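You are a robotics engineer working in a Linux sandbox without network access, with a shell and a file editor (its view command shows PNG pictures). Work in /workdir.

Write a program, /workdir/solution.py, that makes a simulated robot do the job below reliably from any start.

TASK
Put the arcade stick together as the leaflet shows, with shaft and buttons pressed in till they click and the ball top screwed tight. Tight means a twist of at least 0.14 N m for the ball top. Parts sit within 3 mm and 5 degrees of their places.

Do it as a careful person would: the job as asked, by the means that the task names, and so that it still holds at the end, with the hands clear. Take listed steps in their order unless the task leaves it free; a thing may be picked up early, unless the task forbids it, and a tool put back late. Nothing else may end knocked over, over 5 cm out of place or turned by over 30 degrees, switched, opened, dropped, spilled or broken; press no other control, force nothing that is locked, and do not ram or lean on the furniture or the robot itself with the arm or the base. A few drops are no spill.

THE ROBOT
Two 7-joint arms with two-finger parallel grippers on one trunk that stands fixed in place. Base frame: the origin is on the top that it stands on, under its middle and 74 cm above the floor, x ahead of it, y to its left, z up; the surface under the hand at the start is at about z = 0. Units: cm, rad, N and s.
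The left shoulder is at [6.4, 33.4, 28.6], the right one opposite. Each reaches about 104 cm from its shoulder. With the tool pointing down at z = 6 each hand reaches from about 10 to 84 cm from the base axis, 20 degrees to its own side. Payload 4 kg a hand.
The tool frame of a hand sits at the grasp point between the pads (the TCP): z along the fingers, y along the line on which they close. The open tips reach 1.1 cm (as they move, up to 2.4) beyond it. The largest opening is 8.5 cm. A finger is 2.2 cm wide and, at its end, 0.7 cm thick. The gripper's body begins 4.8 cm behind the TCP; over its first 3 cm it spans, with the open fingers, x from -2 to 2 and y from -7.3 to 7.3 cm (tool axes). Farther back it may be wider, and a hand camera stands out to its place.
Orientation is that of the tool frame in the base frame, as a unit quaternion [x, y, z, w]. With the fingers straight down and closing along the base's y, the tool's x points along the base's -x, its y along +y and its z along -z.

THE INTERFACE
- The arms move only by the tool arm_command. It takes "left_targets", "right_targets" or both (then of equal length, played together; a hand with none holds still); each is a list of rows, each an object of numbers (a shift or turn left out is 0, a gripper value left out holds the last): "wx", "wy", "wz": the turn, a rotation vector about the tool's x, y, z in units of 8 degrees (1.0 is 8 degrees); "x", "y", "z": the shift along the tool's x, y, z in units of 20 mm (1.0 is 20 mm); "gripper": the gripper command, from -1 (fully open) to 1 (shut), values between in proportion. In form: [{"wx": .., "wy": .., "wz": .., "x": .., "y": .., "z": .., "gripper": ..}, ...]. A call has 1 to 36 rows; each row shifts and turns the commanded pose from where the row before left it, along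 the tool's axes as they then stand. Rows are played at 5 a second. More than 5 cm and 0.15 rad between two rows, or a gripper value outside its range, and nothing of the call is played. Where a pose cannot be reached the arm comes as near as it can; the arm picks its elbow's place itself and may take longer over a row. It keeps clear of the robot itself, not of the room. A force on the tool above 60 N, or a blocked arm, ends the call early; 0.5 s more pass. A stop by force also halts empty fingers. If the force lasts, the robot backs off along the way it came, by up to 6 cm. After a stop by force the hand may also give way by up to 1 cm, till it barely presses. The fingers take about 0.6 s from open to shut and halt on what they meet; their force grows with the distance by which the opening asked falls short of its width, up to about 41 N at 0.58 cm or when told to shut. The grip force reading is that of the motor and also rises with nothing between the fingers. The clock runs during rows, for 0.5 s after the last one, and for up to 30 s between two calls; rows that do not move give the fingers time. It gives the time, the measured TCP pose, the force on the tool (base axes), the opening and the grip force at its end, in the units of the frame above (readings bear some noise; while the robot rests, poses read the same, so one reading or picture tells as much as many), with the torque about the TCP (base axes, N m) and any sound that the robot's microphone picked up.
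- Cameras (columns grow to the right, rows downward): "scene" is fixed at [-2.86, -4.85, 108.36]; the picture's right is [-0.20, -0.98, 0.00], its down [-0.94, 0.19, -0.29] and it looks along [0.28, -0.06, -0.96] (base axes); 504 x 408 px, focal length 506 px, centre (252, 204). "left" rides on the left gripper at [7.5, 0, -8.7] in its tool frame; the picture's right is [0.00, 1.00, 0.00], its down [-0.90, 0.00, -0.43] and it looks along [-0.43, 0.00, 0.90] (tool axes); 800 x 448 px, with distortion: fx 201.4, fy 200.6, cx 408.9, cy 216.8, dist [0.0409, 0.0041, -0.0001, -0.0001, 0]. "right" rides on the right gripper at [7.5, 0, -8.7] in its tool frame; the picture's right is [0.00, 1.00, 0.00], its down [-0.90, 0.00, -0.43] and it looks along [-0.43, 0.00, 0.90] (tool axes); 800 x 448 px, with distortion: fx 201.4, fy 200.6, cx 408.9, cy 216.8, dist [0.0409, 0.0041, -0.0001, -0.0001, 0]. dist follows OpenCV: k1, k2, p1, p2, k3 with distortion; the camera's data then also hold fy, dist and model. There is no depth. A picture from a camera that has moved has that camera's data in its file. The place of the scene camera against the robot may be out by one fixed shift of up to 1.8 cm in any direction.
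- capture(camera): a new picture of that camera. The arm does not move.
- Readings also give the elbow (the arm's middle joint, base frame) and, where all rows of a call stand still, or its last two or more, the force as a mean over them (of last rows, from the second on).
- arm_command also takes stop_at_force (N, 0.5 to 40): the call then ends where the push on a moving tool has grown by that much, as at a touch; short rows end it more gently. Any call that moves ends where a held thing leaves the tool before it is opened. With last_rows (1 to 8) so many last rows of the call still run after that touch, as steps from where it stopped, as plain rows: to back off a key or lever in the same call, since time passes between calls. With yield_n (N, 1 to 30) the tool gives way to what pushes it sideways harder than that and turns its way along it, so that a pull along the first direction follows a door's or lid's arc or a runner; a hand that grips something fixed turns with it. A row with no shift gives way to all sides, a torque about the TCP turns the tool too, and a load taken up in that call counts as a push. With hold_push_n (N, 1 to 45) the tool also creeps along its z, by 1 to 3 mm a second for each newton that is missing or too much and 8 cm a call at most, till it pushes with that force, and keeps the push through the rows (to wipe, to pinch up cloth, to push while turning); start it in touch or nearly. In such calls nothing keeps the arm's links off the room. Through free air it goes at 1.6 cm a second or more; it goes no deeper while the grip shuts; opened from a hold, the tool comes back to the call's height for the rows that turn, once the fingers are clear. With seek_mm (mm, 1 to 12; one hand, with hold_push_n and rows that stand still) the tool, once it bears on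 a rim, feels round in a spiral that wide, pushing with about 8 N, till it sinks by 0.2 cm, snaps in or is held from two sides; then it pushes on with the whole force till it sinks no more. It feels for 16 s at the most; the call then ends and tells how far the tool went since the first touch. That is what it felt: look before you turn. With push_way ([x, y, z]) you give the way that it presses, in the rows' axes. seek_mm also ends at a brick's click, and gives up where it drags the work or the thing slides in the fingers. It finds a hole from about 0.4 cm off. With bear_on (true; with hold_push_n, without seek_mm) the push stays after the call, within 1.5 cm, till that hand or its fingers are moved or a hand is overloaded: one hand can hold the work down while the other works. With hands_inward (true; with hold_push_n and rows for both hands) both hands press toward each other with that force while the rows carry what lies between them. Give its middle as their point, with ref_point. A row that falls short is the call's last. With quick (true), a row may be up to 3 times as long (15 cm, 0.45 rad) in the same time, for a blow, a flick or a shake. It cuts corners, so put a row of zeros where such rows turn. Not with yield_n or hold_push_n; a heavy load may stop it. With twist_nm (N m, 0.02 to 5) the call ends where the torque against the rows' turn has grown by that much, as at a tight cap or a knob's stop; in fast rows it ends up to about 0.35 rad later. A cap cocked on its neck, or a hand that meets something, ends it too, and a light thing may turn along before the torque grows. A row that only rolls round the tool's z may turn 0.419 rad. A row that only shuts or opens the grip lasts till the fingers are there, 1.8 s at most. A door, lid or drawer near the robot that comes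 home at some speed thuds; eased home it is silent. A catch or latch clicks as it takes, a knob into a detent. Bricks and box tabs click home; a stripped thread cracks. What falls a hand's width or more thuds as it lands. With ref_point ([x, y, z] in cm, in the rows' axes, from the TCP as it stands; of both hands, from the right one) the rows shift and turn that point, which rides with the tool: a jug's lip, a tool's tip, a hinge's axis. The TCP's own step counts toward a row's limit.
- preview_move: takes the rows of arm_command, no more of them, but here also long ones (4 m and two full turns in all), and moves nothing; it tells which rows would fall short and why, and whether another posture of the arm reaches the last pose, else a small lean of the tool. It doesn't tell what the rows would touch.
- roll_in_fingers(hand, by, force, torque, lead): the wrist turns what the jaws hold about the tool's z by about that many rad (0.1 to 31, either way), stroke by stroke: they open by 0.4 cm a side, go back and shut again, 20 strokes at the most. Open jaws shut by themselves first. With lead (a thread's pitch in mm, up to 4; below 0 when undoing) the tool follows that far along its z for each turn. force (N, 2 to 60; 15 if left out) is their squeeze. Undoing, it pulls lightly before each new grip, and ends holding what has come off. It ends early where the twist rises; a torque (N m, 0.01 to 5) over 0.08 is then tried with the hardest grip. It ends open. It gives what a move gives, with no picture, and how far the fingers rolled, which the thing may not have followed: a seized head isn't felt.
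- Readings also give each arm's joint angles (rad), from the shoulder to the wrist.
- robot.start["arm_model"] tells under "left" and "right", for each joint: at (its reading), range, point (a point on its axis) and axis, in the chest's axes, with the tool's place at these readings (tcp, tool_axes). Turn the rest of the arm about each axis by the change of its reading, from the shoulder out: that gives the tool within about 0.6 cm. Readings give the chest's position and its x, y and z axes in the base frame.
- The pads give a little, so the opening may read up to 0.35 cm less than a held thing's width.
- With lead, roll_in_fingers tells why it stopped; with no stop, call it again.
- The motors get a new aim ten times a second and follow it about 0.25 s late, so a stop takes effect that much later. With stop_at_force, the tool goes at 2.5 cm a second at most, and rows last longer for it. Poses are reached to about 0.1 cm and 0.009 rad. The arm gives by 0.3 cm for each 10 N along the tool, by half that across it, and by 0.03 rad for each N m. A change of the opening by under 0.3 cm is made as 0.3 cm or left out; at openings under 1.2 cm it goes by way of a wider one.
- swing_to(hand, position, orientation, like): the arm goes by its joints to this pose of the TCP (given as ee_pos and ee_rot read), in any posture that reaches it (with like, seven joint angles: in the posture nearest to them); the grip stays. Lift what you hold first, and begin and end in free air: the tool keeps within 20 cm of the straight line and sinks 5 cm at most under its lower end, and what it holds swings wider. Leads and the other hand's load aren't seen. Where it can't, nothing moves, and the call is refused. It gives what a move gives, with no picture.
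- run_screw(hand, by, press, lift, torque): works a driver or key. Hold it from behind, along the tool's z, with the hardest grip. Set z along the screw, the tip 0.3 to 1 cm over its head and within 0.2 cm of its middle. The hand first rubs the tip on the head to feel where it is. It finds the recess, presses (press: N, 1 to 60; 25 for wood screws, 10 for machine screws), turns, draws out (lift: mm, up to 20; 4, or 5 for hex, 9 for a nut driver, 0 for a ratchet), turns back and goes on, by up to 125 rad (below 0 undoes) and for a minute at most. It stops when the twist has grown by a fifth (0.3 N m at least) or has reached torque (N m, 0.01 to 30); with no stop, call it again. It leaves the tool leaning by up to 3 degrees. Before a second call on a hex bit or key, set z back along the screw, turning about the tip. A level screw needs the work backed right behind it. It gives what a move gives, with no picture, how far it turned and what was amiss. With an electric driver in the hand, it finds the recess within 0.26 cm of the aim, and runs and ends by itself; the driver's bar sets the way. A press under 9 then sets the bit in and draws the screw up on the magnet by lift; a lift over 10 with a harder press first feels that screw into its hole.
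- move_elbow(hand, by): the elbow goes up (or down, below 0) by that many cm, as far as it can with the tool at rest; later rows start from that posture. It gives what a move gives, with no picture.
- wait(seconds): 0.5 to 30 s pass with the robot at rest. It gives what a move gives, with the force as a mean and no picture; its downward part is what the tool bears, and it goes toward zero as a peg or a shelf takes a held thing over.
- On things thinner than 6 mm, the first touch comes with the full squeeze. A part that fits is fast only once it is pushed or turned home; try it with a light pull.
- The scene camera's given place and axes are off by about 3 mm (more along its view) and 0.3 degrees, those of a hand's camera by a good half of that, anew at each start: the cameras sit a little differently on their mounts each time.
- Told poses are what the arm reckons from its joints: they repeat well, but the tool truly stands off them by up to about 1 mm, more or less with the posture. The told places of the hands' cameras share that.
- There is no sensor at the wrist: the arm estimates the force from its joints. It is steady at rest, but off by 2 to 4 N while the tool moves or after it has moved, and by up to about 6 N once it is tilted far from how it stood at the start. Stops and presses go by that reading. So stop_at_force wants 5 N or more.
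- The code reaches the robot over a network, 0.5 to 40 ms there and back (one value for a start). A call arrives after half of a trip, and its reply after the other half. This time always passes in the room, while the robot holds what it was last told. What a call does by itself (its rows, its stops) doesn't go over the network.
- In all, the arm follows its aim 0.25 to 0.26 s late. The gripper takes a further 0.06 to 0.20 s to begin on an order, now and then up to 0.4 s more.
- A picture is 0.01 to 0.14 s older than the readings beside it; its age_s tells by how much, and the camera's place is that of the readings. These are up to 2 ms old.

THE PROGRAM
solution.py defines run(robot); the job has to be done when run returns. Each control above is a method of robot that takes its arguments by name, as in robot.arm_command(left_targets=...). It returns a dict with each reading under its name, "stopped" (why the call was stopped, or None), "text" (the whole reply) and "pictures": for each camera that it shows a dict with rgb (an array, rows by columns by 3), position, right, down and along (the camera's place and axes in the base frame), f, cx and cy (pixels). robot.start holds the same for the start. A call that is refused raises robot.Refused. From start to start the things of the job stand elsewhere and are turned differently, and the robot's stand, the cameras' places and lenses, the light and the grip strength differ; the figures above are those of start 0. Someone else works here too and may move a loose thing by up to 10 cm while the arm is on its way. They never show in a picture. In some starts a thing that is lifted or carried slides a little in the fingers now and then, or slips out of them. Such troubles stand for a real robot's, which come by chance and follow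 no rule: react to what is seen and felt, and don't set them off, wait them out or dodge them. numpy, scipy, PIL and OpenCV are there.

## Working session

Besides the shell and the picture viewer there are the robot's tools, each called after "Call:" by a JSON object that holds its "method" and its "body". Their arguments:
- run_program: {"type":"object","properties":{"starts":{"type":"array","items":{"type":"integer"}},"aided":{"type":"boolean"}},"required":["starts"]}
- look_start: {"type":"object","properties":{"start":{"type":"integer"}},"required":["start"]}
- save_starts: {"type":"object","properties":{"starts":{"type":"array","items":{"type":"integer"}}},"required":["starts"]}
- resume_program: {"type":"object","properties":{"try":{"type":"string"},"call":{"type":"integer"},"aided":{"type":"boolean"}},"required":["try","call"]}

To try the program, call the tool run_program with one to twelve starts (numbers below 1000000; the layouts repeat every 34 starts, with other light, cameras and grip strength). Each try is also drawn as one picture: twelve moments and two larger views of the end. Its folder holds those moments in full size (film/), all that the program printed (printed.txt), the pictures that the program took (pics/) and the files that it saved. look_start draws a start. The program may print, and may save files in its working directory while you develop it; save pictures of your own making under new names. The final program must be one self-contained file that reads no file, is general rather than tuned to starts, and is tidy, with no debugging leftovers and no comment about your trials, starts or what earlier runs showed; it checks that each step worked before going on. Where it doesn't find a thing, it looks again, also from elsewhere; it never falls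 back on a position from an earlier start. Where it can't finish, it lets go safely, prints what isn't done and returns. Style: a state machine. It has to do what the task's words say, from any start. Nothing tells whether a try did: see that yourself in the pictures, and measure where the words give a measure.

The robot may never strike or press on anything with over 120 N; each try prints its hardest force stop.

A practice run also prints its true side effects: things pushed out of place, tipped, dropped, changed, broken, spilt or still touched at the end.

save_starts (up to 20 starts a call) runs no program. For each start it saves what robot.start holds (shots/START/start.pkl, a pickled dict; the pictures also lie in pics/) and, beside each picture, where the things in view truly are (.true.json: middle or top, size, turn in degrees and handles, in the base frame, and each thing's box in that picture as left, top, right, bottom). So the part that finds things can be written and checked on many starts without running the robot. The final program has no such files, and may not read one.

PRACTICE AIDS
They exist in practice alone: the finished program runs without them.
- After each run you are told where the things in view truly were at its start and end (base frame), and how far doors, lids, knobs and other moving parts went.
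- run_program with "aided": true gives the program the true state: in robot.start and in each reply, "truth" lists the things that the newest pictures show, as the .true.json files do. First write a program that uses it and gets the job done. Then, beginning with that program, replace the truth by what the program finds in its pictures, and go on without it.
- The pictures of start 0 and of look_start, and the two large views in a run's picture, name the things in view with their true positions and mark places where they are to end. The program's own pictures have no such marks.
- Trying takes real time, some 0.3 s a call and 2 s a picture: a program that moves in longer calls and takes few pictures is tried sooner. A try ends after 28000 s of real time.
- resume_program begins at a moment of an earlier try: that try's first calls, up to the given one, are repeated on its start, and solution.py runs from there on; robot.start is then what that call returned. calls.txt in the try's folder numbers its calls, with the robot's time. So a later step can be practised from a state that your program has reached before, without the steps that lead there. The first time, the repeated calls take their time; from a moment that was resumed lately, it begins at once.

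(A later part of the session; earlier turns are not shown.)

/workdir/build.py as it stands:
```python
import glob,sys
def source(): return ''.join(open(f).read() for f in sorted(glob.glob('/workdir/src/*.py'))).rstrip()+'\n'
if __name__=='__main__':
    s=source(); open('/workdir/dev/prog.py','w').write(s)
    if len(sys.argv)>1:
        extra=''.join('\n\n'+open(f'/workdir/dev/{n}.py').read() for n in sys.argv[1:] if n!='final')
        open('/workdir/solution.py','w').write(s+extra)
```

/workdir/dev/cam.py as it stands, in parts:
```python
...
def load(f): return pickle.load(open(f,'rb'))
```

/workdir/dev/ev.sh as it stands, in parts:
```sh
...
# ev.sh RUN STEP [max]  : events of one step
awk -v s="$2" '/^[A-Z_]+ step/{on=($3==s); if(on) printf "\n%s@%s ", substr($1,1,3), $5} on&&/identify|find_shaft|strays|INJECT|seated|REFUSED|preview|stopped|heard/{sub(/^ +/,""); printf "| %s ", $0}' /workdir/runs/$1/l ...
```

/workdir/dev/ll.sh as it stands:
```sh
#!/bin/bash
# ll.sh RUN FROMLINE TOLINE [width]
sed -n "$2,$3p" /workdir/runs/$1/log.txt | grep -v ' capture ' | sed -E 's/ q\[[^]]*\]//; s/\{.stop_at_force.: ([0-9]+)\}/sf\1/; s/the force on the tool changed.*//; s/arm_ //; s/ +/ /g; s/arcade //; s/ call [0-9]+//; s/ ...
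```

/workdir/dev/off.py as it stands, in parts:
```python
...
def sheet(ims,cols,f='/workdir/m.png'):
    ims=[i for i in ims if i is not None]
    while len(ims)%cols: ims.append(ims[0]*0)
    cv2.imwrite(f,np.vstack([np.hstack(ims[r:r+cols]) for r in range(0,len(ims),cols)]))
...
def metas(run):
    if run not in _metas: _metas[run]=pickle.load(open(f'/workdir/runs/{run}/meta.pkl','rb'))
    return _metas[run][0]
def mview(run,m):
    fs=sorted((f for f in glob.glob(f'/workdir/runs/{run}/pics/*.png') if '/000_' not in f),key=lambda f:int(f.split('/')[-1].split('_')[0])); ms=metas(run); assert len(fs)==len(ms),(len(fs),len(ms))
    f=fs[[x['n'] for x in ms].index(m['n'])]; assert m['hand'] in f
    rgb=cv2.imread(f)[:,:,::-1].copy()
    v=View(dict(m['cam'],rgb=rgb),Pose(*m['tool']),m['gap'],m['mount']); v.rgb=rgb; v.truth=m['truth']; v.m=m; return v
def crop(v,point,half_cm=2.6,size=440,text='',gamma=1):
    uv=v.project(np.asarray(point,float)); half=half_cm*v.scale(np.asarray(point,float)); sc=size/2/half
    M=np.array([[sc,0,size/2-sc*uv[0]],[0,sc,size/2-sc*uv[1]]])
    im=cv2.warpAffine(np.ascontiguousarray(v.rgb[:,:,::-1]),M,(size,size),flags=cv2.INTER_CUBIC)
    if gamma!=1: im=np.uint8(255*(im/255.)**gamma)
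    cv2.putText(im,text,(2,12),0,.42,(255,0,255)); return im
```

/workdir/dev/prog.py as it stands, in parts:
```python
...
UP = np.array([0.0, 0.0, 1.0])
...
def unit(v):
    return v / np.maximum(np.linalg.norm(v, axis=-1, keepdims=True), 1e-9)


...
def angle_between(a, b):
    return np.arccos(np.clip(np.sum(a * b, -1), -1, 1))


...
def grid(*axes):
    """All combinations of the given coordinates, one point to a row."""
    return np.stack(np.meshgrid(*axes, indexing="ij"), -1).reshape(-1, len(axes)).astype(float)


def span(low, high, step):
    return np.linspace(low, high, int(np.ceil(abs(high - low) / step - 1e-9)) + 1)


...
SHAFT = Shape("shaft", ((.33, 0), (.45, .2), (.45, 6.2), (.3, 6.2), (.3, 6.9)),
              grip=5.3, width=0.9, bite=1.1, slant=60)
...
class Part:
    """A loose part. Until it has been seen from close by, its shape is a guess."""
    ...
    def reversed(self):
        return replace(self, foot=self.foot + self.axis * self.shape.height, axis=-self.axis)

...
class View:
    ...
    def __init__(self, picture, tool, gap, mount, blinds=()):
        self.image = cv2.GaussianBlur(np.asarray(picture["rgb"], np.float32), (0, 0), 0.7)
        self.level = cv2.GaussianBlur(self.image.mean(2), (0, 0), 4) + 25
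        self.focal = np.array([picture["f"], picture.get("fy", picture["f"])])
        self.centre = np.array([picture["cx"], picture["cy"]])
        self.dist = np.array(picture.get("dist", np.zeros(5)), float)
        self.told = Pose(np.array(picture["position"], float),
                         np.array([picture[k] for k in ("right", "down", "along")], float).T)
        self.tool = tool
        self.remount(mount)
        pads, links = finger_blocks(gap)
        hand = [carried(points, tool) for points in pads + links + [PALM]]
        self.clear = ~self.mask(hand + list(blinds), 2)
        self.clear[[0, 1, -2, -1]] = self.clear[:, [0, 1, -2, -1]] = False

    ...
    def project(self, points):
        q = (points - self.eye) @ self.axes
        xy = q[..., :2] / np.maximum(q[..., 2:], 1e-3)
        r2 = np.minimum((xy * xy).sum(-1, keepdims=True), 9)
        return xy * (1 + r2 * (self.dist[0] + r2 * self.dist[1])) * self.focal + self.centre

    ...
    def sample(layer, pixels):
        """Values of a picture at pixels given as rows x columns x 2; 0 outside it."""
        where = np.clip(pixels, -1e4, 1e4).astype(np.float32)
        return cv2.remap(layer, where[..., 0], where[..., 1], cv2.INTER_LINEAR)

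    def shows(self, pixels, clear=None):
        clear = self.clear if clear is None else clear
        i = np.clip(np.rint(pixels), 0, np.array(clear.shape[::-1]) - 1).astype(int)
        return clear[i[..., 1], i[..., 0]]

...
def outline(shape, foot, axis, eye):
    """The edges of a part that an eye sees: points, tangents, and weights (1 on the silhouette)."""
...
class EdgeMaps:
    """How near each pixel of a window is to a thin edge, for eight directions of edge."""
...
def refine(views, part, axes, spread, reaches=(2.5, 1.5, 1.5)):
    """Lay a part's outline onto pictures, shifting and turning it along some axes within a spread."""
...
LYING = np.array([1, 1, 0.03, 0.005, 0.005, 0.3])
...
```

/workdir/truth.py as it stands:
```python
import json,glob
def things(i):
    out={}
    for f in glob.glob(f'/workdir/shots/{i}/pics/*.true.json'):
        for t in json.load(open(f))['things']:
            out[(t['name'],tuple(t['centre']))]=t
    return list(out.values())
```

View /workdir/m.png

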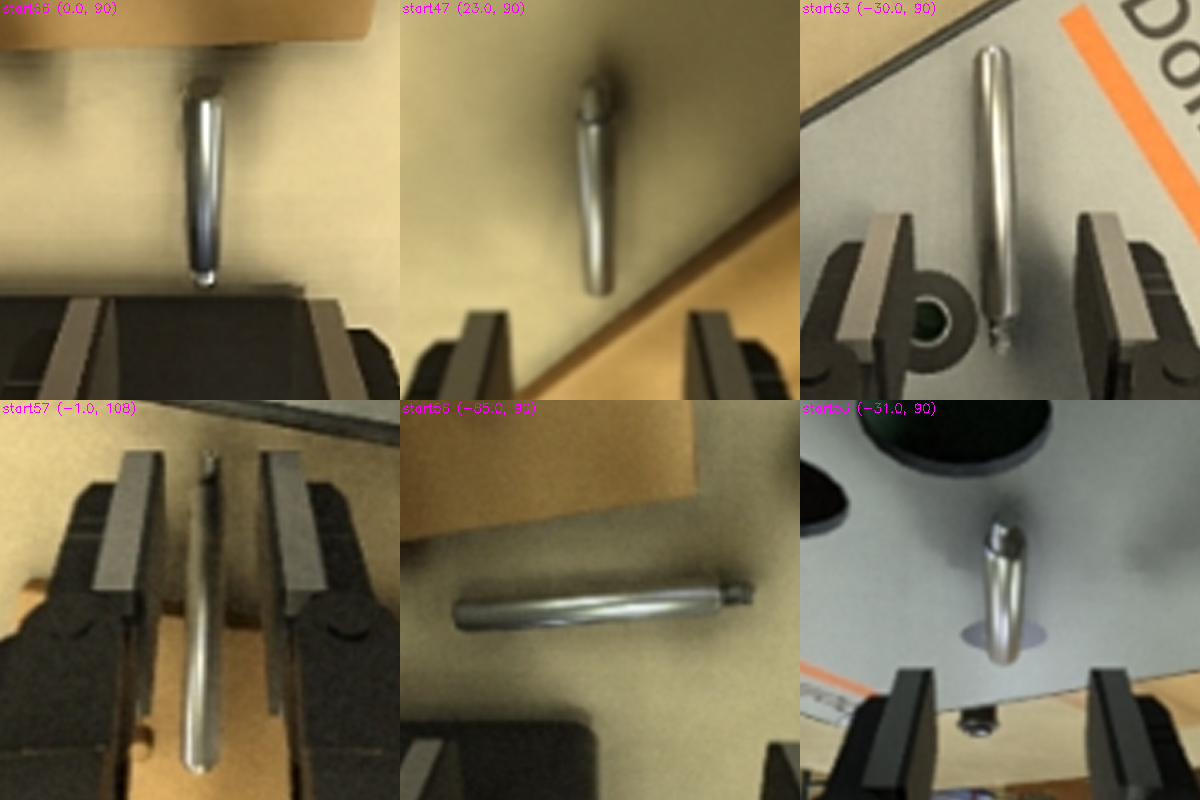

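```bash
cd /workdir; cat > dev/ev2.sh <<'E'
#!/bin/bash
# ev2.sh RUN STEP MAX WIDTH
awk -v s="$2" '/^[A-Z_]+ step/{on=($3==s); if(on) printf "\n%s@%s ", substr($1,1,4), $5} on&&/identify|grip |INJECT|stopped|find_load|seated|preview|heard/{sub(/^ +/,""); printf "| %s ", $0}' /workdir/runs/$1/log.txt | sed -E 's/ +/ /g; s/arcade //g; s/ \([0-9.]+s\)//g; s/\[ /[/g; s/identify: //g; s/ball top //g; s/ q\[[^]]*\]//g; s/the force on the tool changed[^|]*//; s/\{.stop_at_force.: ([0-9]+)\}/sf\1/; s/stopped in row//; s/\((left|right) hand\)://; s/find_load: //; s/lever shaft//; s/grip //;s/ open [0-9.]*//' | grep '|\|^SET\|^RECO\|^LOS' | grep -v "^CHOO" | cut -c1-${4:-170} | head -${3:-30}
E
chmod +x dev/ev2.sh; for r in 47 56 58; do echo == $r; dev/ev2.sh 025_start$r 10 26 190 | tail -n +5; done
```

```text
== 47
INSP@69 | left cost 20.4 p[42.72 19.54 2.87] yp[113. -25.] 
AIM@73 | left cost 18.9 p[42.69 19.44 2.87] yp[112. -25.] 
SET_@79 
INSP@84 | left cost 8.8 p[8.65 -10.28 2.84] yp[0. 30.] 
AIM@87 | left cost 8.1 p[8.65 -10.23 2.84] yp[-0. 30.] 
ALIG@96 | foot [3.71 0. 5.02]->[3.7 0.03 5. ] slant -59.8->-60.0 s0.71 ~  err[-0.01 -0.01 -0.06] tilt 179 
CHEC@111 | refine: seated s0.59 dz -0.07 ~  err[0.1 0.04 0.03] tilt 180 
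== 56
INSP@82 | right cost 17.3 p[33.71 14.52 2.74] yp[-90. -15.] 
AIM@85 | right cost 15.6 p[33.67 14.36 2.67] yp[-90. -10.] 
RECO@92 
INSP@95 | left cost 17.2 p[33.11 14.76 2.74] yp[90. 15.] 
AIM@98 | left cost 13.2 p[33.09 15.06 2.46] yp[90. 0.] 
AIM@101 | left cost 12.6 p[33.26 14.96 2.46] yp[90. 0.] 
GRAS@104 | 106 161.3 arm_ l n10 p[33.32 14.94 2.79] y90.1/-0.1/0.2 F[2 1 0] g5.85 sf8  10  
RECO@106 
INSP@107 | left cost 19.4 p[33.01 14.96 2.74] yp[-90. -15.] 
AIM@110 | left cost 18.8 p[33.05 14.97 2.74] yp[-90. -15.] 
RECO@117 
INSP@120 | right cost 22.4 p[33.55 16.19 2.7 ] yp[105. 10.] 
AIM@123 | right cost 20.1 p[33.73 16.03 2.7 ] yp[105. 10.] 
SET_@130 
INSP@135 | right cost 12.3 p[36.28 -47.99 2.81] yp[-119. -35.] 
AIM@139 | right cost 10.6 p[36.29 -47.97 2.79] yp[-119. -35.] 
ALIG@147 | foot [-3.5 0. 5.25]->[-3.42 -0.02 5.48] slant 54.9->51.8 s0.25 ~  err[0.01 0.06 -0.24] tilt 2 
INSE@149 | 155 265.4 arm_ r n9 p[24.24 4.37 11.69] y-30.1/51.9/0.2 F[0 1 0] g0.88 sf7  6  
INSP@190 | 191 preview n25 right hand would fall short: row 25 (row 25: the arm would meet the other arm; short by 0.5 cm and 0.0 rad; another posture of the arm reaches the last pose) 
RECO@191 
INSP@192 | 193 preview n31 right hand would fall short: row 31 (row 31: the arm would meet the other arm; short by 0.4 cm and 0.0 rad; another posture of the arm reaches the last pose) 
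RECO@193 
== 58
INSP@66 | left cost 10.4 p[24.44 -3.89 8.54] yp[60. -40.] 
AIM@69 | left cost 9.3 p[24.18 -3.46 8.54] yp[50. -40.] 
ALIG@77 | foot [-3.15 0. 5.67]->[-3.06 -0.1 5.77] slant 50.2->50.2 s0.34 ~  err[-0.1 -0.22 -0.66] tilt 5 
INSE@79 | 82 120.7 arm_ l n9 p[29.42 1.95 11.17] y30.0/50.3/0.2 F[0 -1 -1] g0.92 sf7  8  | 83 135.9 arm_ l n4 p[29.9 1.95 10.4 ] y28.3/50.3/-0.1 F[0 0 -2] g0.00 {'hold_push_n': 10, 'seek_mm'
LOST@83 | refine: seated s0.31 dz 0.20 ~  err[13.57 -7.73 6.9 ] tilt 90 
INSP@151 | right cost 21.1 p[34.62 -0.32 8.67] yp[89. -25.] 
AIM@154 | right cost 10.5 p[37.43 5.1 8.61] yp[-180. -30.] 
INSP@255 | right cost 14.5 p[13.68 8.47 2.46] yp[135. 0.] 
AIM@258 | right cost 13.0 p[14.21 5.51 2.46] yp[150. 0.] 
INSP@283 | left cost 30.7 p[28.74 -13.5 8.56] yp[90. 20.] 
```

```bash
cd /workdir; cat src/70_plan.py
```

```text
# -------------------------------------------------- planning grips and paths

UPPER_ARM, FOREARM, WRIST_TO_TCP = 42.08, 31.43, 31.0
SHOULDERS = {"left": np.array([*ARM_BASES[0], 28.6]), "right": np.array([*ARM_BASES[1], 28.6])}
YAWS = np.radians(np.arange(0, 360, 15))
PITCHES = np.radians(np.arange(-50, 61, 5))
LOOK_HEIGHT = 10.0      # of the first look at a part, over the pose that grips it
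CAMERA = np.array([7.5, 0.0, -8.7])     # in the tool frame
STEEP = 0.42            # seen from nearer to straight above than this, a large button looks like the ball

Grip = namedtuple("Grip", "cost hand pose opening part")
Placing = namedtuple("Placing", "cost pose")


def from_other_arm(hand, pose):
    return np.linalg.norm((pose.p - SHOULDERS[hand] * (1, -1, 1))[..., :2], axis=-1)


def strain(hand, pose, most_twist=2.7):
    """How near poses bring an arm to the ends of its joints; beyond 1 they are out of reach."""
    wrist = pose.p - WRIST_TO_TCP * pose.R[..., 2] - SHOULDERS[hand]
    distance, outward = np.linalg.norm(wrist, axis=-1), unit(wrist * (1, 1, 0))
    at_wrist = (distance ** 2 + FOREARM ** 2 - UPPER_ARM ** 2) / (2 * distance * FOREARM)
    slope = (np.arcsin(wrist[..., 2] / distance) - np.arccos(np.clip(at_wrist, -1, 1)))[..., None]
    forearm = outward * np.cos(slope) + UP * np.sin(slope)
    hinge = unit(np.cross(forearm, pose.R[..., 2]))
    elbow = wrist - FOREARM * forearm
    links = SHOULDERS[hand] + np.array([0.7 * elbow] + [elbow + t * (wrist - elbow) for t in span(0, 1, 0.2)])
    from_mast = np.hypot(links[..., 0] - MAST_AXIS[0] - MAST_AXIS[1] * links[..., 2], links[..., 1]).min(0)
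    return np.max([np.abs(distance - 48.5) / 23, 9.5 / from_mast, 13.5 / from_other_arm(hand, pose),
                   -np.sign(SHOULDERS[hand][1]) * pose.p[..., 1] / 29,
                   np.abs(np.arctan2(outward[..., 1], outward[..., 0])) / 2.6,
                   np.abs(angle_between(forearm, pose.R[..., 2]) - 1.08) / 0.86,
                   angle_between(hinge, np.cross(UP, outward)) / 1.3,
                   angle_between(hinge, -pose.R[..., 1]) / most_twist], 0)


def hand_points(*gaps):
    """The pads and the rest of the hand at some openings."""
    pads, links = zip(*map(finger_blocks, gaps))
    return np.concatenate(sum(pads, [])), np.concatenate(sum(links, [HAND_BODY]))


def pose_costs(hand, poses, gaps, heights, most_twist=2.7):
    """How awkward and how cramped each of a row of poses is; infinite where it won't do."""
    worst = np.maximum(strain(hand, poses, most_twist), strain(hand, raised(poses, LOOK_HEIGHT), most_twist))
    costs = np.where(worst < 1, 1.2 * worst ** 4, np.inf)
    costs += 0.3 * np.maximum(22 - from_other_arm(hand, poses), 0)
    pads, rest = hand_points(*gaps)
    for points, margin, room, cost in ((pads, 0.2, 0.15, np.inf), (rest, 0.8, 0.4, np.inf), (pads, 0.6, 0.15, 2.0),
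                                       (pads, 1.2, 0.15, 0.6), (rest, 2.0, 0.8, 1.0)):
        left = np.flatnonzero(np.isfinite(costs))
        costs[left[heights.room(carried(points, Pose(poses.p[left], poses.R[left])), margin) < room]] += cost
    for pose in heights.shunned:
        alike = np.einsum("nij,ij->n", poses.R, pose.R) > 1 + 2 * np.cos(0.5)
        costs += (np.linalg.norm((poses.p - pose.p)[:, :2], axis=1) < 8) * (2 + 30 * alike)
    return costs


def slant(axis):
    """The pitch of the tool at which a held part with this axis stands upright."""
    return np.arctan2(axis[..., 0], -axis[..., 2])


def askew(axis):
    """How far from upright a held part with this axis stays when the hand tilts as far as it can."""
    return angle_between(tool_axes(0, np.clip(slant(axis), PITCHES[0], PITCHES[-1])) @ axis, UP)


def guises(part):
    """The forms in which a part may be taken, in groups; the last resort is to haul it elsewhere as a mere lump."""
    if part.shape is SLEEVE and part.axis[2] < 0.5:     # both its ends are alike
        yield [part, part.reversed()]
    elif part.shape is COLLAR and part.axis[2] < 0.5:
        yield [part, replace(part, shape=BY_RIM)]
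    else:
        yield [part]
    if abs(part.axis[2]) < 0.99 and part.shape is not BALL:
        half = sag(part.shape, part.axis) + part.middle[2] - part.foot[2]
        lump = Shape("lump", ((0.4, 0), (0.4, 2 * half)), grip=half, width=3.6, bite=0.8, slant=-99, play=3.0)
        yield [replace(part, shape=lump, foot=part.middle - half * UP, axis=UP)]


def sight_costs(part, poses, heights):
    """How badly a part shows to the camera of a hand that hovers over each of these poses."""
    sights = carried(CAMERA[None], raised(poses, 5)) - part.middle
    hidden = heights.room(part.middle + span(0.15, 0.6, 0.05)[:, None] * sights, 0) < 0
    unclear = (part.colour == "red" and part.shape is LARGE) * (angle_between(unit(sights[:, 0]), UP) < STEEP)
    return 3 * hidden + 1.5 * unclear


def grips(hand, part, heights):
    """All the ways in which a hand can take a part, closing level and across its axis."""
    shape, lean = part.shape, angle_between(part.axis, UP)
    heading, level = np.arctan2(part.axis[1], part.axis[0]), min(lean, np.pi - lean) < 0.05
    turns = [grid(YAWS, PITCHES)] * bool(level or shape is BALL)
    turns += [grid([heading], np.r_[PITCHES, lean]), grid([heading + np.pi], np.r_[PITCHES, -lean])] * (not level)
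    yaws, pitches = np.concatenate(turns).T
    R, tip, found = tool_axes(yaws, pitches), tip_reach(shape.width), []
    for aside, bite, extra in ((0, shape.bite, 0), (0, 0.8, 1.0), (0, 0.55, 1.6), (0, 0.3, 2.2),
                               (0.75, 0.3, 2.7), (0.88, 0.17, 4.5)):
        if bite > shape.bite:
            continue
        touch = np.c_[-aside * np.sign(pitches), 0 * pitches, tip - bite + 0 * pitches]
        poses = Pose(part.pivot - np.einsum("nij,nj->ni", R, touch), R)
        tips = (carried(hand_points(shape.width)[0], poses) - part.foot) @ part.axis
        unfit = (tips.min(1) < shape.floor) | (np.abs(pitches) < 0.15 * aside) | (np.abs(pitches) > 1.1)
        extra = extra + sight_costs(part, poses, heights) + 3 * np.abs(pitches) + (np.abs(pitches) > 0.05)
        for slack, tight in ((2.2, 0), (1.2, 1.2), (0.7, 3)):
            costs = pose_costs(hand, poses, (shape.width, shape.width + slack), heights)
            costs += np.where(unfit, np.inf, extra + tight)
            found += [Grip(costs[k], hand, Pose(poses.p[k], R[k]), shape.width + slack, part)
                      for k in np.flatnonzero(np.isfinite(costs))]
    return found


def release_gap(shape):
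    return shape.width + 0.9


def placing(hand, load, feet, pitch, heights, now=None, most_twist=2.7, next_pitch=None):
    """The best pose of this pitch that brings the foot of a held part to one of some places.

    With a next pitch, it prefers places where the part can be taken anew at that one.
    """
    yaws = np.tile(YAWS if now is None else np.r_[YAWS, yaw_pitch(now.R)[0]], len(feet))
    R, gaps = tool_axes(yaws, pitch), (load.shape.width, release_gap(load.shape))
    poses = Pose(np.repeat(feet, len(yaws) // len(feet), 0) - R @ load.foot, R)
    costs = pose_costs(hand, poses, gaps, heights, most_twist)
    if now is not None:
        costs += effort(hand, now, poses)
    if next_pitch is not None and np.isfinite(costs).any():
        next_R = tool_axes(yaws, next_pitch)
        next_poses = Pose(poses.p + (R - next_R) @ load.pivot + UP, next_R)
        costs += np.minimum(pose_costs(hand, next_poses, gaps, heights), 5)
    best = np.argmin(costs)
    return Placing(costs[best], Pose(poses.p[best], R[best]))


def polar(hand, pose):
    """A pose as the wrist's distance and bearing from the shoulder, the height, the twist and the pitch."""
    wrist = pose.p - WRIST_TO_TCP * pose.R[..., 2] - SHOULDERS[hand]
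    yaw, pitch = yaw_pitch(pose.R)
    bearing = np.arctan2(wrist[..., 1], wrist[..., 0])
    return np.stack([np.hypot(wrist[..., 0], wrist[..., 1]), bearing, pose.p[..., 2],
                     wrap(yaw - bearing - np.pi), pitch], -1)


def effort(hand, start, goals):
    """A cost for the way from one pose to others, with a little extra for any turn at all."""
    change = np.abs(polar(hand, goals) - polar(hand, start))
    return change @ (0.01, 0.4, 0, 0.3, 0.3) + 0.3 * (change[..., 3:].sum(-1) > 0.12)


def line(start, goal):
    """A straight leg of a path, as a function from shares of the way to poses."""
    twist = Rotation.from_matrix(start.R.T @ goal.R).as_rotvec()
    return lambda t: Pose(start.p + t[:, None] * (goal.p - start.p), start.R @ turn(t[:, None] * twist))


def sweep(hand, start, goal, level=0.0, bulge=0.0):
    """A leg that takes the wrist round the shoulder, no lower than a level, and spares the last joint's stop."""
    a, b = polar(hand, start), polar(hand, goal)

    def leg(t):
        radius, bearing, z, twist, pitch = (a + t[:, None] * (b - a)).T
        R, z = tool_axes(twist + bearing + np.pi, pitch), np.maximum(z, level)
        rise = z + WRIST_TO_TCP * np.cos(pitch) - SHOULDERS[hand][2]
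        radius = np.maximum(radius + bulge * np.sin(np.pi * t), np.sqrt(np.maximum(25 ** 2 - rise ** 2, 0)))
        wrist = SHOULDERS[hand] + np.c_[radius * np.cos(bearing), radius * np.sin(bearing), rise]
        return Pose(wrist + WRIST_TO_TCP * R[..., 2], R)
    return leg


def route(hand, start, goal, body, heights):
    """Legs that go up, across and down, keeping a body of points clear; None where there is no way."""
    t, ways = span(0, 1, 1 / 80), []
    for margin, bulge in grid((1.6, 0.8, 0), (0, 5, -5, 10, -10, 16)):
        if ways and bulge == 0:
            break
        poses = sweep(hand, start, goal, 0, bulge)(t)
        points = carried(body, poses)
        room = np.minimum(heights.room(points, margin), points[..., 2].min(1) - heights.loose)
        level = np.max(poses.p[:, 2] + 1.6 - room)
        across = sweep(hand, start, goal, level, bulge)
        poses = across(t)
        if level < 42:
            ways.append((max(strain(hand, poses).max(), 1.05), across, poses))
            if ways[-1][0] == 1.05:
                break
    if not ways:
        return None
    _, across, poses = min(ways, key=lambda way: way[0])
    return [line(start, Pose(poses.p[0], poses.R[0])), across, line(Pose(poses.p[-1], poses.R[-1]), goal)]


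def paced(leg, step):
    """The poses of a leg, one to a row and at most a step apart; it begins and ends gently."""
    t = span(0, 1, 1 / 80)
    poses = leg(t)
    turns = Rotation.from_matrix(np.swapaxes(poses.R[:-1], 1, 2) @ poses.R[1:]).magnitude()
    rows = np.r_[0, np.cumsum(np.maximum(np.linalg.norm(np.diff(poses.p, axis=0), axis=1) / step, turns / 0.13))]
    if rows[-1] < 0.1:
        return [Pose(poses.p[-1], poses.R[-1])] * bool(rows[-1] > 1e-3)
    paces = np.r_[0.45, np.ones(int(np.ceil(max(rows[-1] - 0.9, 0)))), 0.45]
    return [Pose(*pose) for pose in zip(*leg(np.interp(np.cumsum(paces) / paces.sum() * rows[-1], rows, t)))]
```

```bash
cd /workdir; n=$(grep -n "^ALIGN step 10 call 147" runs/025_start56/log.txt | cut -d: -f1); dev/ll.sh 025_start56 $n $((n+28)) 220; echo; n=$(grep -n "^ALIGN step 10 call 77" runs/025_start58/log.txt | cut -d: -f1); dev/ll.sh 025_start58 $n $((n+12)) 330; echo; dev/ev2.sh 025_start57 10 40 200 | tail -8
```

```text
ALIGN step 10 t=257
 148 257.9 r n2 p[23.33 2.62 13.88] y-30.0/54.6/-0.1 F[-1 1 -2] g0.88 
 find_load: foot [-3.5 0. 5.25]->[-3.42 -0.02 5.48] slant 54.9->51.8 s0.25 ~ lever shaft err[0.01 0.06 -0.24] tilt 2
 fit_case: [23.55 -3.76] 269.82 true [23.5, -3.6] -90.0 met 0.89
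 aim [24.29 4.36 10.48]
INSERT step 10 t=258
 150 259.4 r n4 p[24.42 4.4 13.93] y-30.1/51.8/0.2 F[-2 0 -1] g0.88 
 151 260.9 r n5 p[24.36 4.36 12.34] y-30.1/51.8/0.1 F[-1 1 1] g0.88 sf7 
 152 261.8 r n2 p[24.37 4.36 12.36] y-30.1/51.8/0.1 F[-1 1 1] g0.88 
 153 262.7 r n2 p[24.28 4.45 12.34] y-30.1/51.8/0.1 F[0 1 0] g0.88 
 154 263.6 r n2 p[24.26 4.32 12.33] y-30.1/51.8/0.1 F[0 1 0] g0.88 
 155 265.4 r n9 p[24.24 4.37 11.69] y-30.1/51.9/0.2 F[0 1 0] g0.88 sf7 stopped in row 6 (right hand): 
 156 282.5 r n4 p[24.32 4.33 11.11] y-30.8/51.9/0.4 F[-2 1 7] g0.88 {'hold_push_n': 10, 'seek_mm': 4} the right tool went since the first touch: [0.04, -0.01, -0.56]
 157 283.8 r n4 p[24.35 4.34 10.2 ] y-29.9/52.4/0.1 F[-1 2 14] g0.88 {'hold_push_n': 25} 
 158 285.1 r n1 p[24.36 4.32 10.19] y-29.9/52.4/0.1 F[-1 1 0] g1.80 
 159 286.2 r n3 p[24.31 4.24 13.11] y-29.9/51.9/0.3 F[-1 -1 -2] g1.80 
PRESS step 10 t=286
 160 287.6 r n2 p[23.43 4.69 15.03] y-30.0/51.9/0.2 F[-2 0 -1] g0.00 
 161 289.3 r n6 p[23.44 4.73 13.04] y-29.9/52.0/0.2 F[-1 -1 0] g0.00 sf8 
 162 290.6 r n4 p[23.47 4.72 10.68] y-29.8/52.0/0.2 F[0 0 0] g0.00 {'hold_push_n': 25} 
 163 291.8 r n3 p[23.4 4.79 14.41] y-30.0/51.8/0.3 F[0 0 -2] g0.00 
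SEEK step 10 t=292
 164 293.2 r n5 p[23.47 4.86 16.07] y-30.0/51.9/0.2 F[-1 0 -2] g0.00 sf30 
 166 296.0 r n11 p[23.47 -6.7 21.21] y-9.2/-0.5/-0.3 F[-1 0 0] g8.53 
 167 297.4 move r n0 p[23.45 -6.67 21.17] y-9.2/-0.4/-0.3 F[0 -1 0] g8.53 {'by': 15} right hand out of reach, approached as far as the arm can: row 1
 170 300.2 r n11 p[23.5 -6.77 13.93] y-72.0/-0.4/0.4 F[0 -1 -1] g8.53 

ALIGN step 10 t=114
 78 115.4 l n2 p[30.3 0.1 14.23] y30.0/50.3/0.3 F[-1 0 -2] g0.92 
 find_load: foot [-3.15 0. 5.67]->[-3.06 -0.1 5.77] slant 50.2->50.2 s0.34 ~ lever shaft err[-0.1 -0.22 -0.66] tilt 5
 fit_case: [28.52 -8.55] 269.96 true [28.5, -8.6] -90.0 met 0.98
 aim [29.44 1.96 10.44]
INSERT step 10 t=115
 80 116.9 l n4 p[29.41 2.01 14.25] y30.0/50.3/0.2 F[0 0 -3] g0.92 
 81 118.6 l n6 p[29.42 1.97 12.22] y30.1/50.3/0.3 F[-1 0 -2] g0.92 sf7 
 82 120.7 l n9 p[29.42 1.95 11.17] y30.0/50.3/0.2 F[0 -1 -1] g0.92 sf7 stopped in row 8 (left hand): 
 83 135.9 l n4 p[29.9 1.95 10.4 ] y28.3/50.3/-0.1 F[0 0 -2] g0.00 {'hold_push_n': 10, 'seek_mm': 4} the left tool went since the first touch: [0.53, 0.01, -0.75] | stopped in row 4 (left hand): the held thing left the tool; the commanded pose is now the measured one
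LOST step 10 t=136
 84 137.9 wait l n0 p[29.9 1.95 10.4 ] y28.3/50.3/-0.1 F[0 -1 -2] g0.00 {'seconds': 1.5} 

AIM@133 | left cost 8.8 p[24.53 42.43 2.74] yp[179. -40.] 
ALIG@141 | foot [-3.11 0. 5.63]->[-2.2 -0.02 6.68] slant 50.0->32.8 s0.43 ~  err[-0.22 -0.31 -0.06] tilt 178 
ALIG@145 | foot [-2.2 -0.02 6.68]->[-2.22 -0. 6.68] slant 32.8->32.8 s0.47 ~  err[-0.13 -0.31 -0.2 ] tilt 163 
INSE@147 | 150 213.1 arm_ l n9 p[33.6 6.72 12.28] y45.0/32.9/0.1 F[0 0 1] g0.88 sf7  7  | 151 224.0 arm_ l n4 p[32.53 6.03 8.71] y45.0/36.7/0.8 F[-1 0 2] g0.88 {'hold_push_n': 10, 'seek_mm': 4} the le
INSP@186 | left cost 8.2 p[33.65 6.99 8.65] yp[40. 30.] 
AIM@189 | left cost 8.1 p[33.6 7. 8.64] yp[44. 30.] 
ALIG@197 | foot [3.64 0. 4.88]->[3.61 -0.03 4.85] slant -59.7->-59.9 s0.71 ~  err[0.01 0.01 -0.01] tilt 1 
INSE@199 | 203 295.6 arm_ l n4 p[30.23 4.41 8.96] y30.2/-61.1/-0.1 F[1 1 19] g0.88 {'hold_push_n': 25} heard: snap 
```

```bash
cd /workdir/dev; cat > t43.py <<'E'
from off import *
import os
D=[]
for run in sorted(os.path.basename(f) for f in glob.glob('/workdir/runs/02[45]_*')):
    last=None
    for m in metas(run):
        if m['fitted']!=10 or m['state'] not in('INSPECT','AIM'): continue
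        t=[t for t in m['truth'] or () if 'lever' in t['name']]
        if not t or abs(t[0]['tilt']-90)>4: continue
        t=t[0]; c=np.array(t['centre']); y=np.radians(t['yaw']); ax=np.array([np.sin(y),-np.cos(y),0])
        eye=np.array(m['cam']['position']); d=np.linalg.norm(eye-c)
        if d>24: continue
        key=(round(c[0]),round(c[1]),*np.round(eye/2))
        if key==last: continue
        last=key; v=mview(run,m)
        if v.shows(v.project(c+ax*span(-3.6,3.6,.3)[:,None])).mean()<.6: continue
        D.append((run,m,c,ax,np.degrees(angle_between(unit(eye-c),ax)),d))
pickle.dump(D,open('shaft2.pkl','wb')); print(len(D))
ims=[]
for run,m,c,ax,a,d in D:
    if abs(a-90)<30 and len(ims)<20: ims.append(crop(mview(run,m),c,4.4,240,'%s %s %.0f d%.0f'%(run[9:],m['state'][0],a,d)))
sheet(ims,5)
E
python t43.py
```

```text
81
```

View /workdir/m.png

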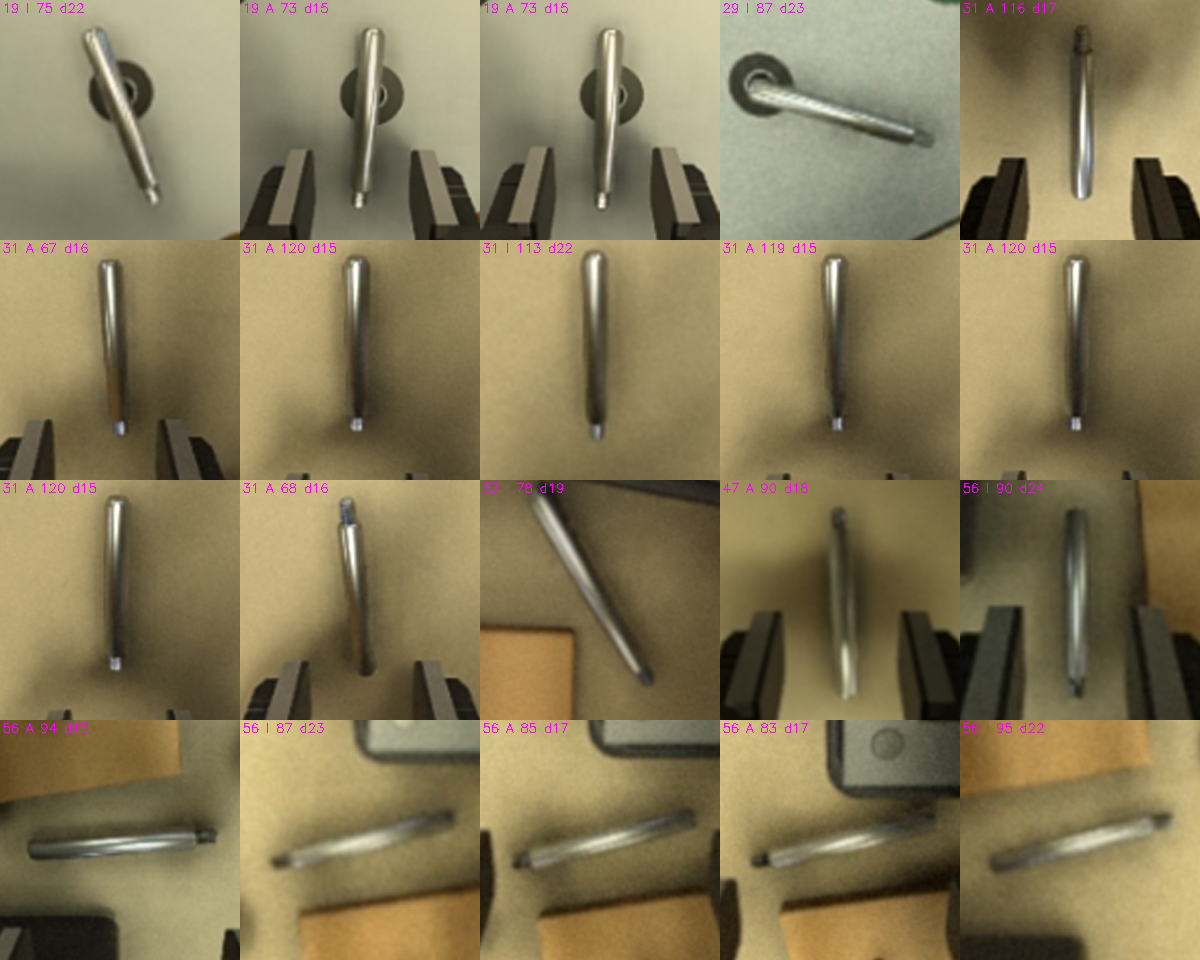

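```bash
cd /workdir/dev; cat > t44.py <<'E'
from off import *
D=pickle.load(open('shaft2.pkl','rb')); rng=np.random.default_rng(0)
def endsc(maps,part):
    view=maps.view; side=unit(np.cross(part.axis,UP))
    feet=part.foot+grid(span(-.6,.6,.05),span(-.15,.15,.05))@np.array([part.axis,side])
    points,tangents,weights=outline(SHAFT,part.foot,part.axis,view.eye)
    z=(points-part.foot)@part.axis; keep=(z<1.0)|(z>5.9)
    out=[]
    pixels,normals=view.normals(points,tangents)
    heading=np.rint(np.arctan2(normals[:,1],normals[:,0])*8/np.pi).astype(int)%8
    at=np.rint(view.project(points[None]+(feet-part.foot)[:,None])-maps.low).astype(int)
    x,y=at[...,0].clip(0,maps.clear.shape[1]-1),at[...,1].clip(0,maps.clear.shape[0]-1)
    val=np.where(maps.clear[y,x],maps.maps[heading,y,x],.4)
    return (val@(weights*keep)/(weights*keep).sum()).max(), (val@weights/weights.sum()).max()
def profile(v,part):
    side=unit(np.cross(part.axis,v.eye-part.middle)); xs=span(-4.6,4.6,.05); ys=span(-1,1,.05)
    P=part.middle+xs[:,None,None]*part.axis+ys[None,:,None]*side
    return xs,ys,np.log(v.sample(v.image,v.project(P))+8)
def widths(v,part):
    xs,ys,I=profile(v,part)
    G=np.linalg.norm(np.gradient(I,axis=1),axis=-1); G=cv2.blur(G,(1,3)); G/=G.max(1,keepdims=True)+.02
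    H=np.linalg.norm(np.gradient(I,axis=0),axis=-1)[:,np.abs(ys)<.26].mean(1); H=H/(H+.02)
    def at(y): return sum(G[:,np.argmin(np.abs(ys-s*y))] for s in(-1,1))/2
    thin,thick=at(.3),at(.45); res=[]
    for s in (1,-1):
        best=-9
        for d in span(-.6,.6,.05):
            u=s*xs-d
            sc=(thin-thick)[(u>2.85)&(u<3.35)].mean()+(thick-thin)[(u>2.1)&(u<2.65)].mean()+(thick-thin)[(u>-3.3)&(u<-2.7)].mean()+.7*(np.interp(s*(3.45+d),xs,H)+np.interp(s*(-3.45+d),xs,H)+np.interp(s*(2.75+d),xs,H)-np.interp(s*(-2.75+d),xs,H))
            best=max(best,sc)
        res.append(best)
    return res[0]-res[1]
R=[]
for run,m,c,ax,a,d in D:
    v=mview(run,m); p=Part(SHAFT,'metal',c-ax*3.45+ax*rng.normal(0,.2),ax)
    fits=[refine([v],w,np.eye(3),LYING*(.2,.2,1,1,1,.1)) for w in (p,p.reversed())]
    maps=EdgeMaps(v,c,5); e=[endsc(maps,w) for w in (fits[0],fits[0].reversed())]
    R.append((abs(a-90),d,fits[0].score-fits[1].score,e[0][0]-e[1][0],e[0][1]-e[1][1],widths(v,fits[0])))
R=np.array(R)
for lo,hi in ((0,20),(20,40),(40,90)):
  for dl,dh in((0,17.5),(17.5,30)):
    k=(R[:,0]>=lo)&(R[:,0]<hi)&(R[:,1]>=dl)&(R[:,1]<dh); print(lo,hi,dl,k.sum(),(R[k,2:]>0).mean(0),R[k,2:].mean(0)/R[k,2:].std(0))
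E
python t44.py
```

```text
0 20 0 12 [0.75 0.42 0.5  0.33] [ 0.3  -0.26 -0.33 -0.03]
0 20 17.5 17 [0.47 0.41 0.47 0.76] [ 0.09 -0.27 -0.12  0.68]
20 40 0 17 [0.47 0.71 0.65 0.65] [-0.36  0.24  0.16  0.34]
20 40 17.5 12 [0.83 0.5  0.58 1.  ] [0.81 0.56 0.51 2.18]
40 90 0 22 [0.59 0.41 0.5  0.5 ] [ 0.23 -0.18 -0.13 -0.07]
40 90 17.5 1 [0. 1. 1. 0.] [-inf  inf  inf -inf]/workdir/dev/t44.py:42: RuntimeWarning: divide by zero encountered in divide
  k=(R[:,0]>=lo)&(R[:,0]<hi)&(R[:,1]>=dl)&(R[:,1]<dh); print(lo,hi,dl,k.sum(),(R[k,2:]>0).mean(0),R[k,2:].mean(0)/R[k,2:].std(0))
```

```bash
cd /workdir/dev; cat >> t44.py <<'E'
G={}
for i,(run,m,c,ax,a,d) in enumerate(D): G.setdefault((run,round(c[0],1),round(c[1],1),round(ax[0],1)),[]).append(i)
ims=[]
for k,ii in G.items():
    i=min(ii,key=lambda i:R[i,0]/3+R[i,1]); run,m,c,ax,a,d=D[i]; v=mview(run,m)
    side=unit(np.cross(ax,v.eye-c)); P=c+span(-1.2,1.2,.03)[:,None,None]*side+span(-4.5,4.5,.03)[None,:,None]*ax
    im=np.uint8(v.sample(v.image,v.project(P)))[:,:,::-1].copy(); cv2.putText(im,'%d'%len(ims),(2,12),0,.45,(255,0,255)); ims.append(im)
pickle.dump((list(G.values()),R),open('g44.pkl','wb')); sheet(ims,4)
E
python t44.py >/dev/null 2>&1
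```

```text
(no output)
```

View /workdir/m.png

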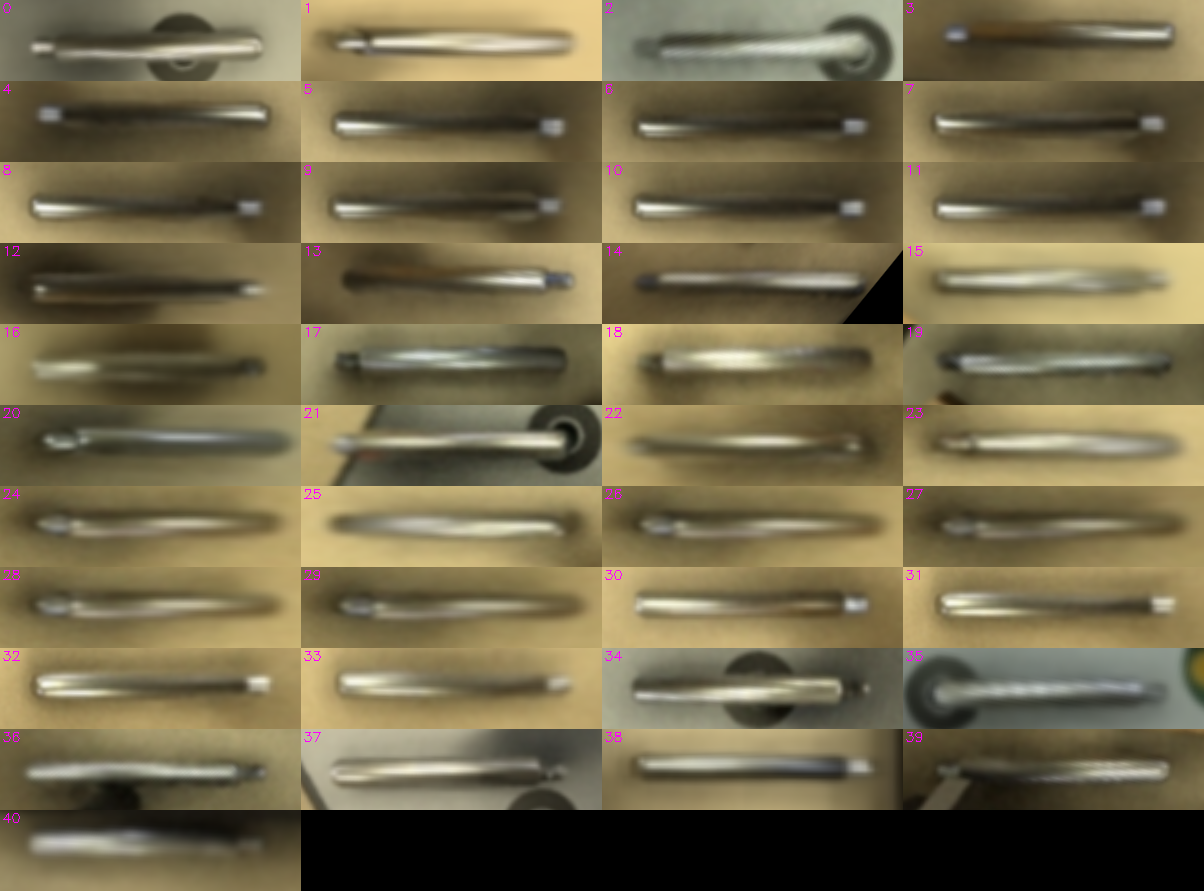

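```bash
cd /workdir/dev; cat > t45.py <<'E'
from off import *
D=pickle.load(open('shaft2.pkl','rb')); rng=np.random.default_rng(0); G,R=pickle.load(open('g44.pkl','rb'))
lab='LLLLL'+'R'*9+'LRRLLLLL?LL?LLLL'+'R'*9+'LR'; assert len(lab)==len(G)
S=np.zeros(len(D))
for l,ii in zip(lab,G): S[ii]={'L':-1,'R':1,'?':0}[l]
def marks(views,part,c=.02,band=.25,w=1):
    xs=span(-4.6,4.6,.05); tot=0
    for v in views:
        side=unit(np.cross(part.axis,v.eye-part.middle))
        I=np.log(v.sample(v.image,v.project(part.middle+xs[:,None,None]*part.axis+span(-band,band,.05)[:,None]*side))+8)
        H=np.linalg.norm(np.gradient(I,axis=0),axis=-1).mean(1); tot=tot+H/(H+c)
    d=span(-.6,.6,.05); res=[]
    for s in (1,-1):
        at=lambda u:np.interp(s*u+d,xs,tot)
        res.append((at(3.45)+at(-3.45)+w*at(2.75)-w*at(-2.75)-.0*at(2.2)).max())
    return res[0]-res[1]
X=[]
for (run,m,c,ax,a,d),s in zip(D,S):
    v=mview(run,m); p=Part(SHAFT,'metal',c-ax*3.45+ax*rng.normal(0,.2),ax); f=refine([v],p,np.eye(3),LYING*(.2,.2,1,1,1,.1))
    X.append([marks([v],f,*k) for k in ((.02,.25,1),(.05,.25,1),(.01,.25,1),(.03,.35,1),(.03,.15,1),(.03,.25,2),(.03,.25,.5))])
X=np.c_[R[:,2:],X]*S[:,None]
for lo,hi in ((0,20),(20,40),(40,90)):
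  for dl,dh in((0,17.5),(17.5,30)):
    k=(R[:,0]>=lo)&(R[:,0]<hi)&(R[:,1]>=dl)&(R[:,1]<dh)&(S!=0)
    if k.sum()>1: print(lo,hi,dl,k.sum(),(X[k]>0).mean(0),X[k].mean(0)/X[k].std(0))
E
python t45.py
```

```text
0 20 0 12 [0.5  0.83 0.75 0.92 1.   1.   1.   0.92 0.92 1.   0.92] [0.36 0.99 0.86 1.02 2.17 2.37 1.9  2.31 1.7  2.02 2.3 ]
0 20 17.5 17 [0.53 0.82 0.88 0.71 0.82 0.82 0.82 0.82 0.82 0.82 0.88] [0.22 1.08 0.9  0.8  0.97 1.07 0.87 0.98 1.09 0.78 1.19]
20 40 0 17 [0.65 1.   0.94 0.71 1.   0.94 0.88 0.94 0.94 0.82 0.94] [0.27 2.16 1.53 0.66 1.45 1.67 1.27 1.71 1.29 1.26 2.14]
20 40 17.5 12 [0.92 0.75 0.83 0.75 0.75 0.83 0.67 0.83 0.75 0.58 0.92] [0.95 1.02 0.93 0.69 0.82 0.91 0.71 0.85 0.9  0.61 1.22]
40 90 0 20 [0.5  0.55 0.65 0.9  0.8  0.8  0.75 0.8  0.8  0.75 0.8 ] [0.   0.33 0.43 0.97 0.57 0.61 0.51 0.66 0.45 0.56 0.58]
```

```bash
cd /workdir; for s in 11 12 13; do echo step $s; for r in runs/02[1-5]_*; do awk -v s=$s '/^[A-Z_]+ step/{on=($3==s)} on&&/refine: seated/{printf "%s ", substr($3,2)}' $r/log.txt; printf "| "; done | sed -E 's/(\| )+/| /g'; echo; done; dev/ev2.sh 025_start67 10 14 150 | tail -n +4; grep -A1 "parts:" runs/025_start67/log.txt | grep -o "metal.*" | head -3; ls runs/025_start67/film | head -20 | tr '\n' ' '
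```

```text
step 11
0.84 | 0.58 | 0.86 | 0.87 | 0.87 | 0.54 | 0.82 | 0.83 | 0.83 | 0.77 | 0.69 | 0.82 | 0.69 | 0.86 | 0.67 | 0.83 0.85 0.55 0.64 | 0.27 0.34 0.46 | 0.55 0.68 | 0.71 | 0.74 0.62 | 0.71 | 0.87 0.85 | 0.36 0.22 0.37 | 0.09 0.67 | 0.66 | 
step 12
0.79 | 0.84 | 0.76 | 0.83 | 0.85 | 0.85 | 0.78 | 0.79 | 0.85 | 0.88 | 0.76 | 0.82 | 0.84 | 0.66 | 0.76 | 0.15 0.75 0.63 | 0.81 | 0.78 | 0.53 | 0.84 | 0.27 0.64 | 0.72 | 0.72 | 0.85 | 
step 13
0.75 | 0.73 | 0.71 | 0.66 | 0.76 | 0.75 | 0.69 | 0.71 | 0.74 | 0.70 | 0.72 | 0.74 | 0.70 | 0.72 | 0.31 0.64 | 0.78 | 0.78 | 0.81 | 0.78 | 0.78 | 0.76 | 
LOST@39 
INSP@135 | left cost 16.7 p[35.81 19.03 2.46] yp[-90. 0.] 
INSP@165 | left cost 20.0 p[39.77 -7.2 8.56] yp[90. -20.] 
INSP@200 | left cost 24.0 p[42.03 -7.99 8.56] yp[-105. -20.] 
INSP@207 | left cost 19.4 p[36.19 19.15 2.76] yp[-90. -25.] 
AIM@210 | left cost 18.5 p[36.16 19.3 2.74] yp[-90. -25.] 
RECO@217 
INSP@218 | left cost 20.1 p[36.6 38.86 2.7 ] yp[-90. 10.] 
INSP@250 | right cost 35.6 p[39.03 3.57 8.63] yp[-91. 10.] 
AIM@253 | right cost 34.9 p[40.21 7.33 8.63] yp[-89. 10.] 
AIM@256 | right cost 34.9 p[39.98 11.19 8.63] yp[-83. 10.] 
metal shaft [42. 35.] 0.4
metal shaft [31. 18.] 0.3; metal shaft [42. -7.] 0.3; metal shaft [34. 29.] 0.2
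metal shaft [39.  1.] 0.3; metal shaft [35. -4.] 0.3; metal shaft [ 31. -11.] 0.3
00_0s.png 01_24s.png 02_42s.png 03_66s.png 04_84s.png 05_111s.png 06_132s.png 07_175s.png 08_209s.png 09_270s.png 10_318s.png 11_400s.png 
```

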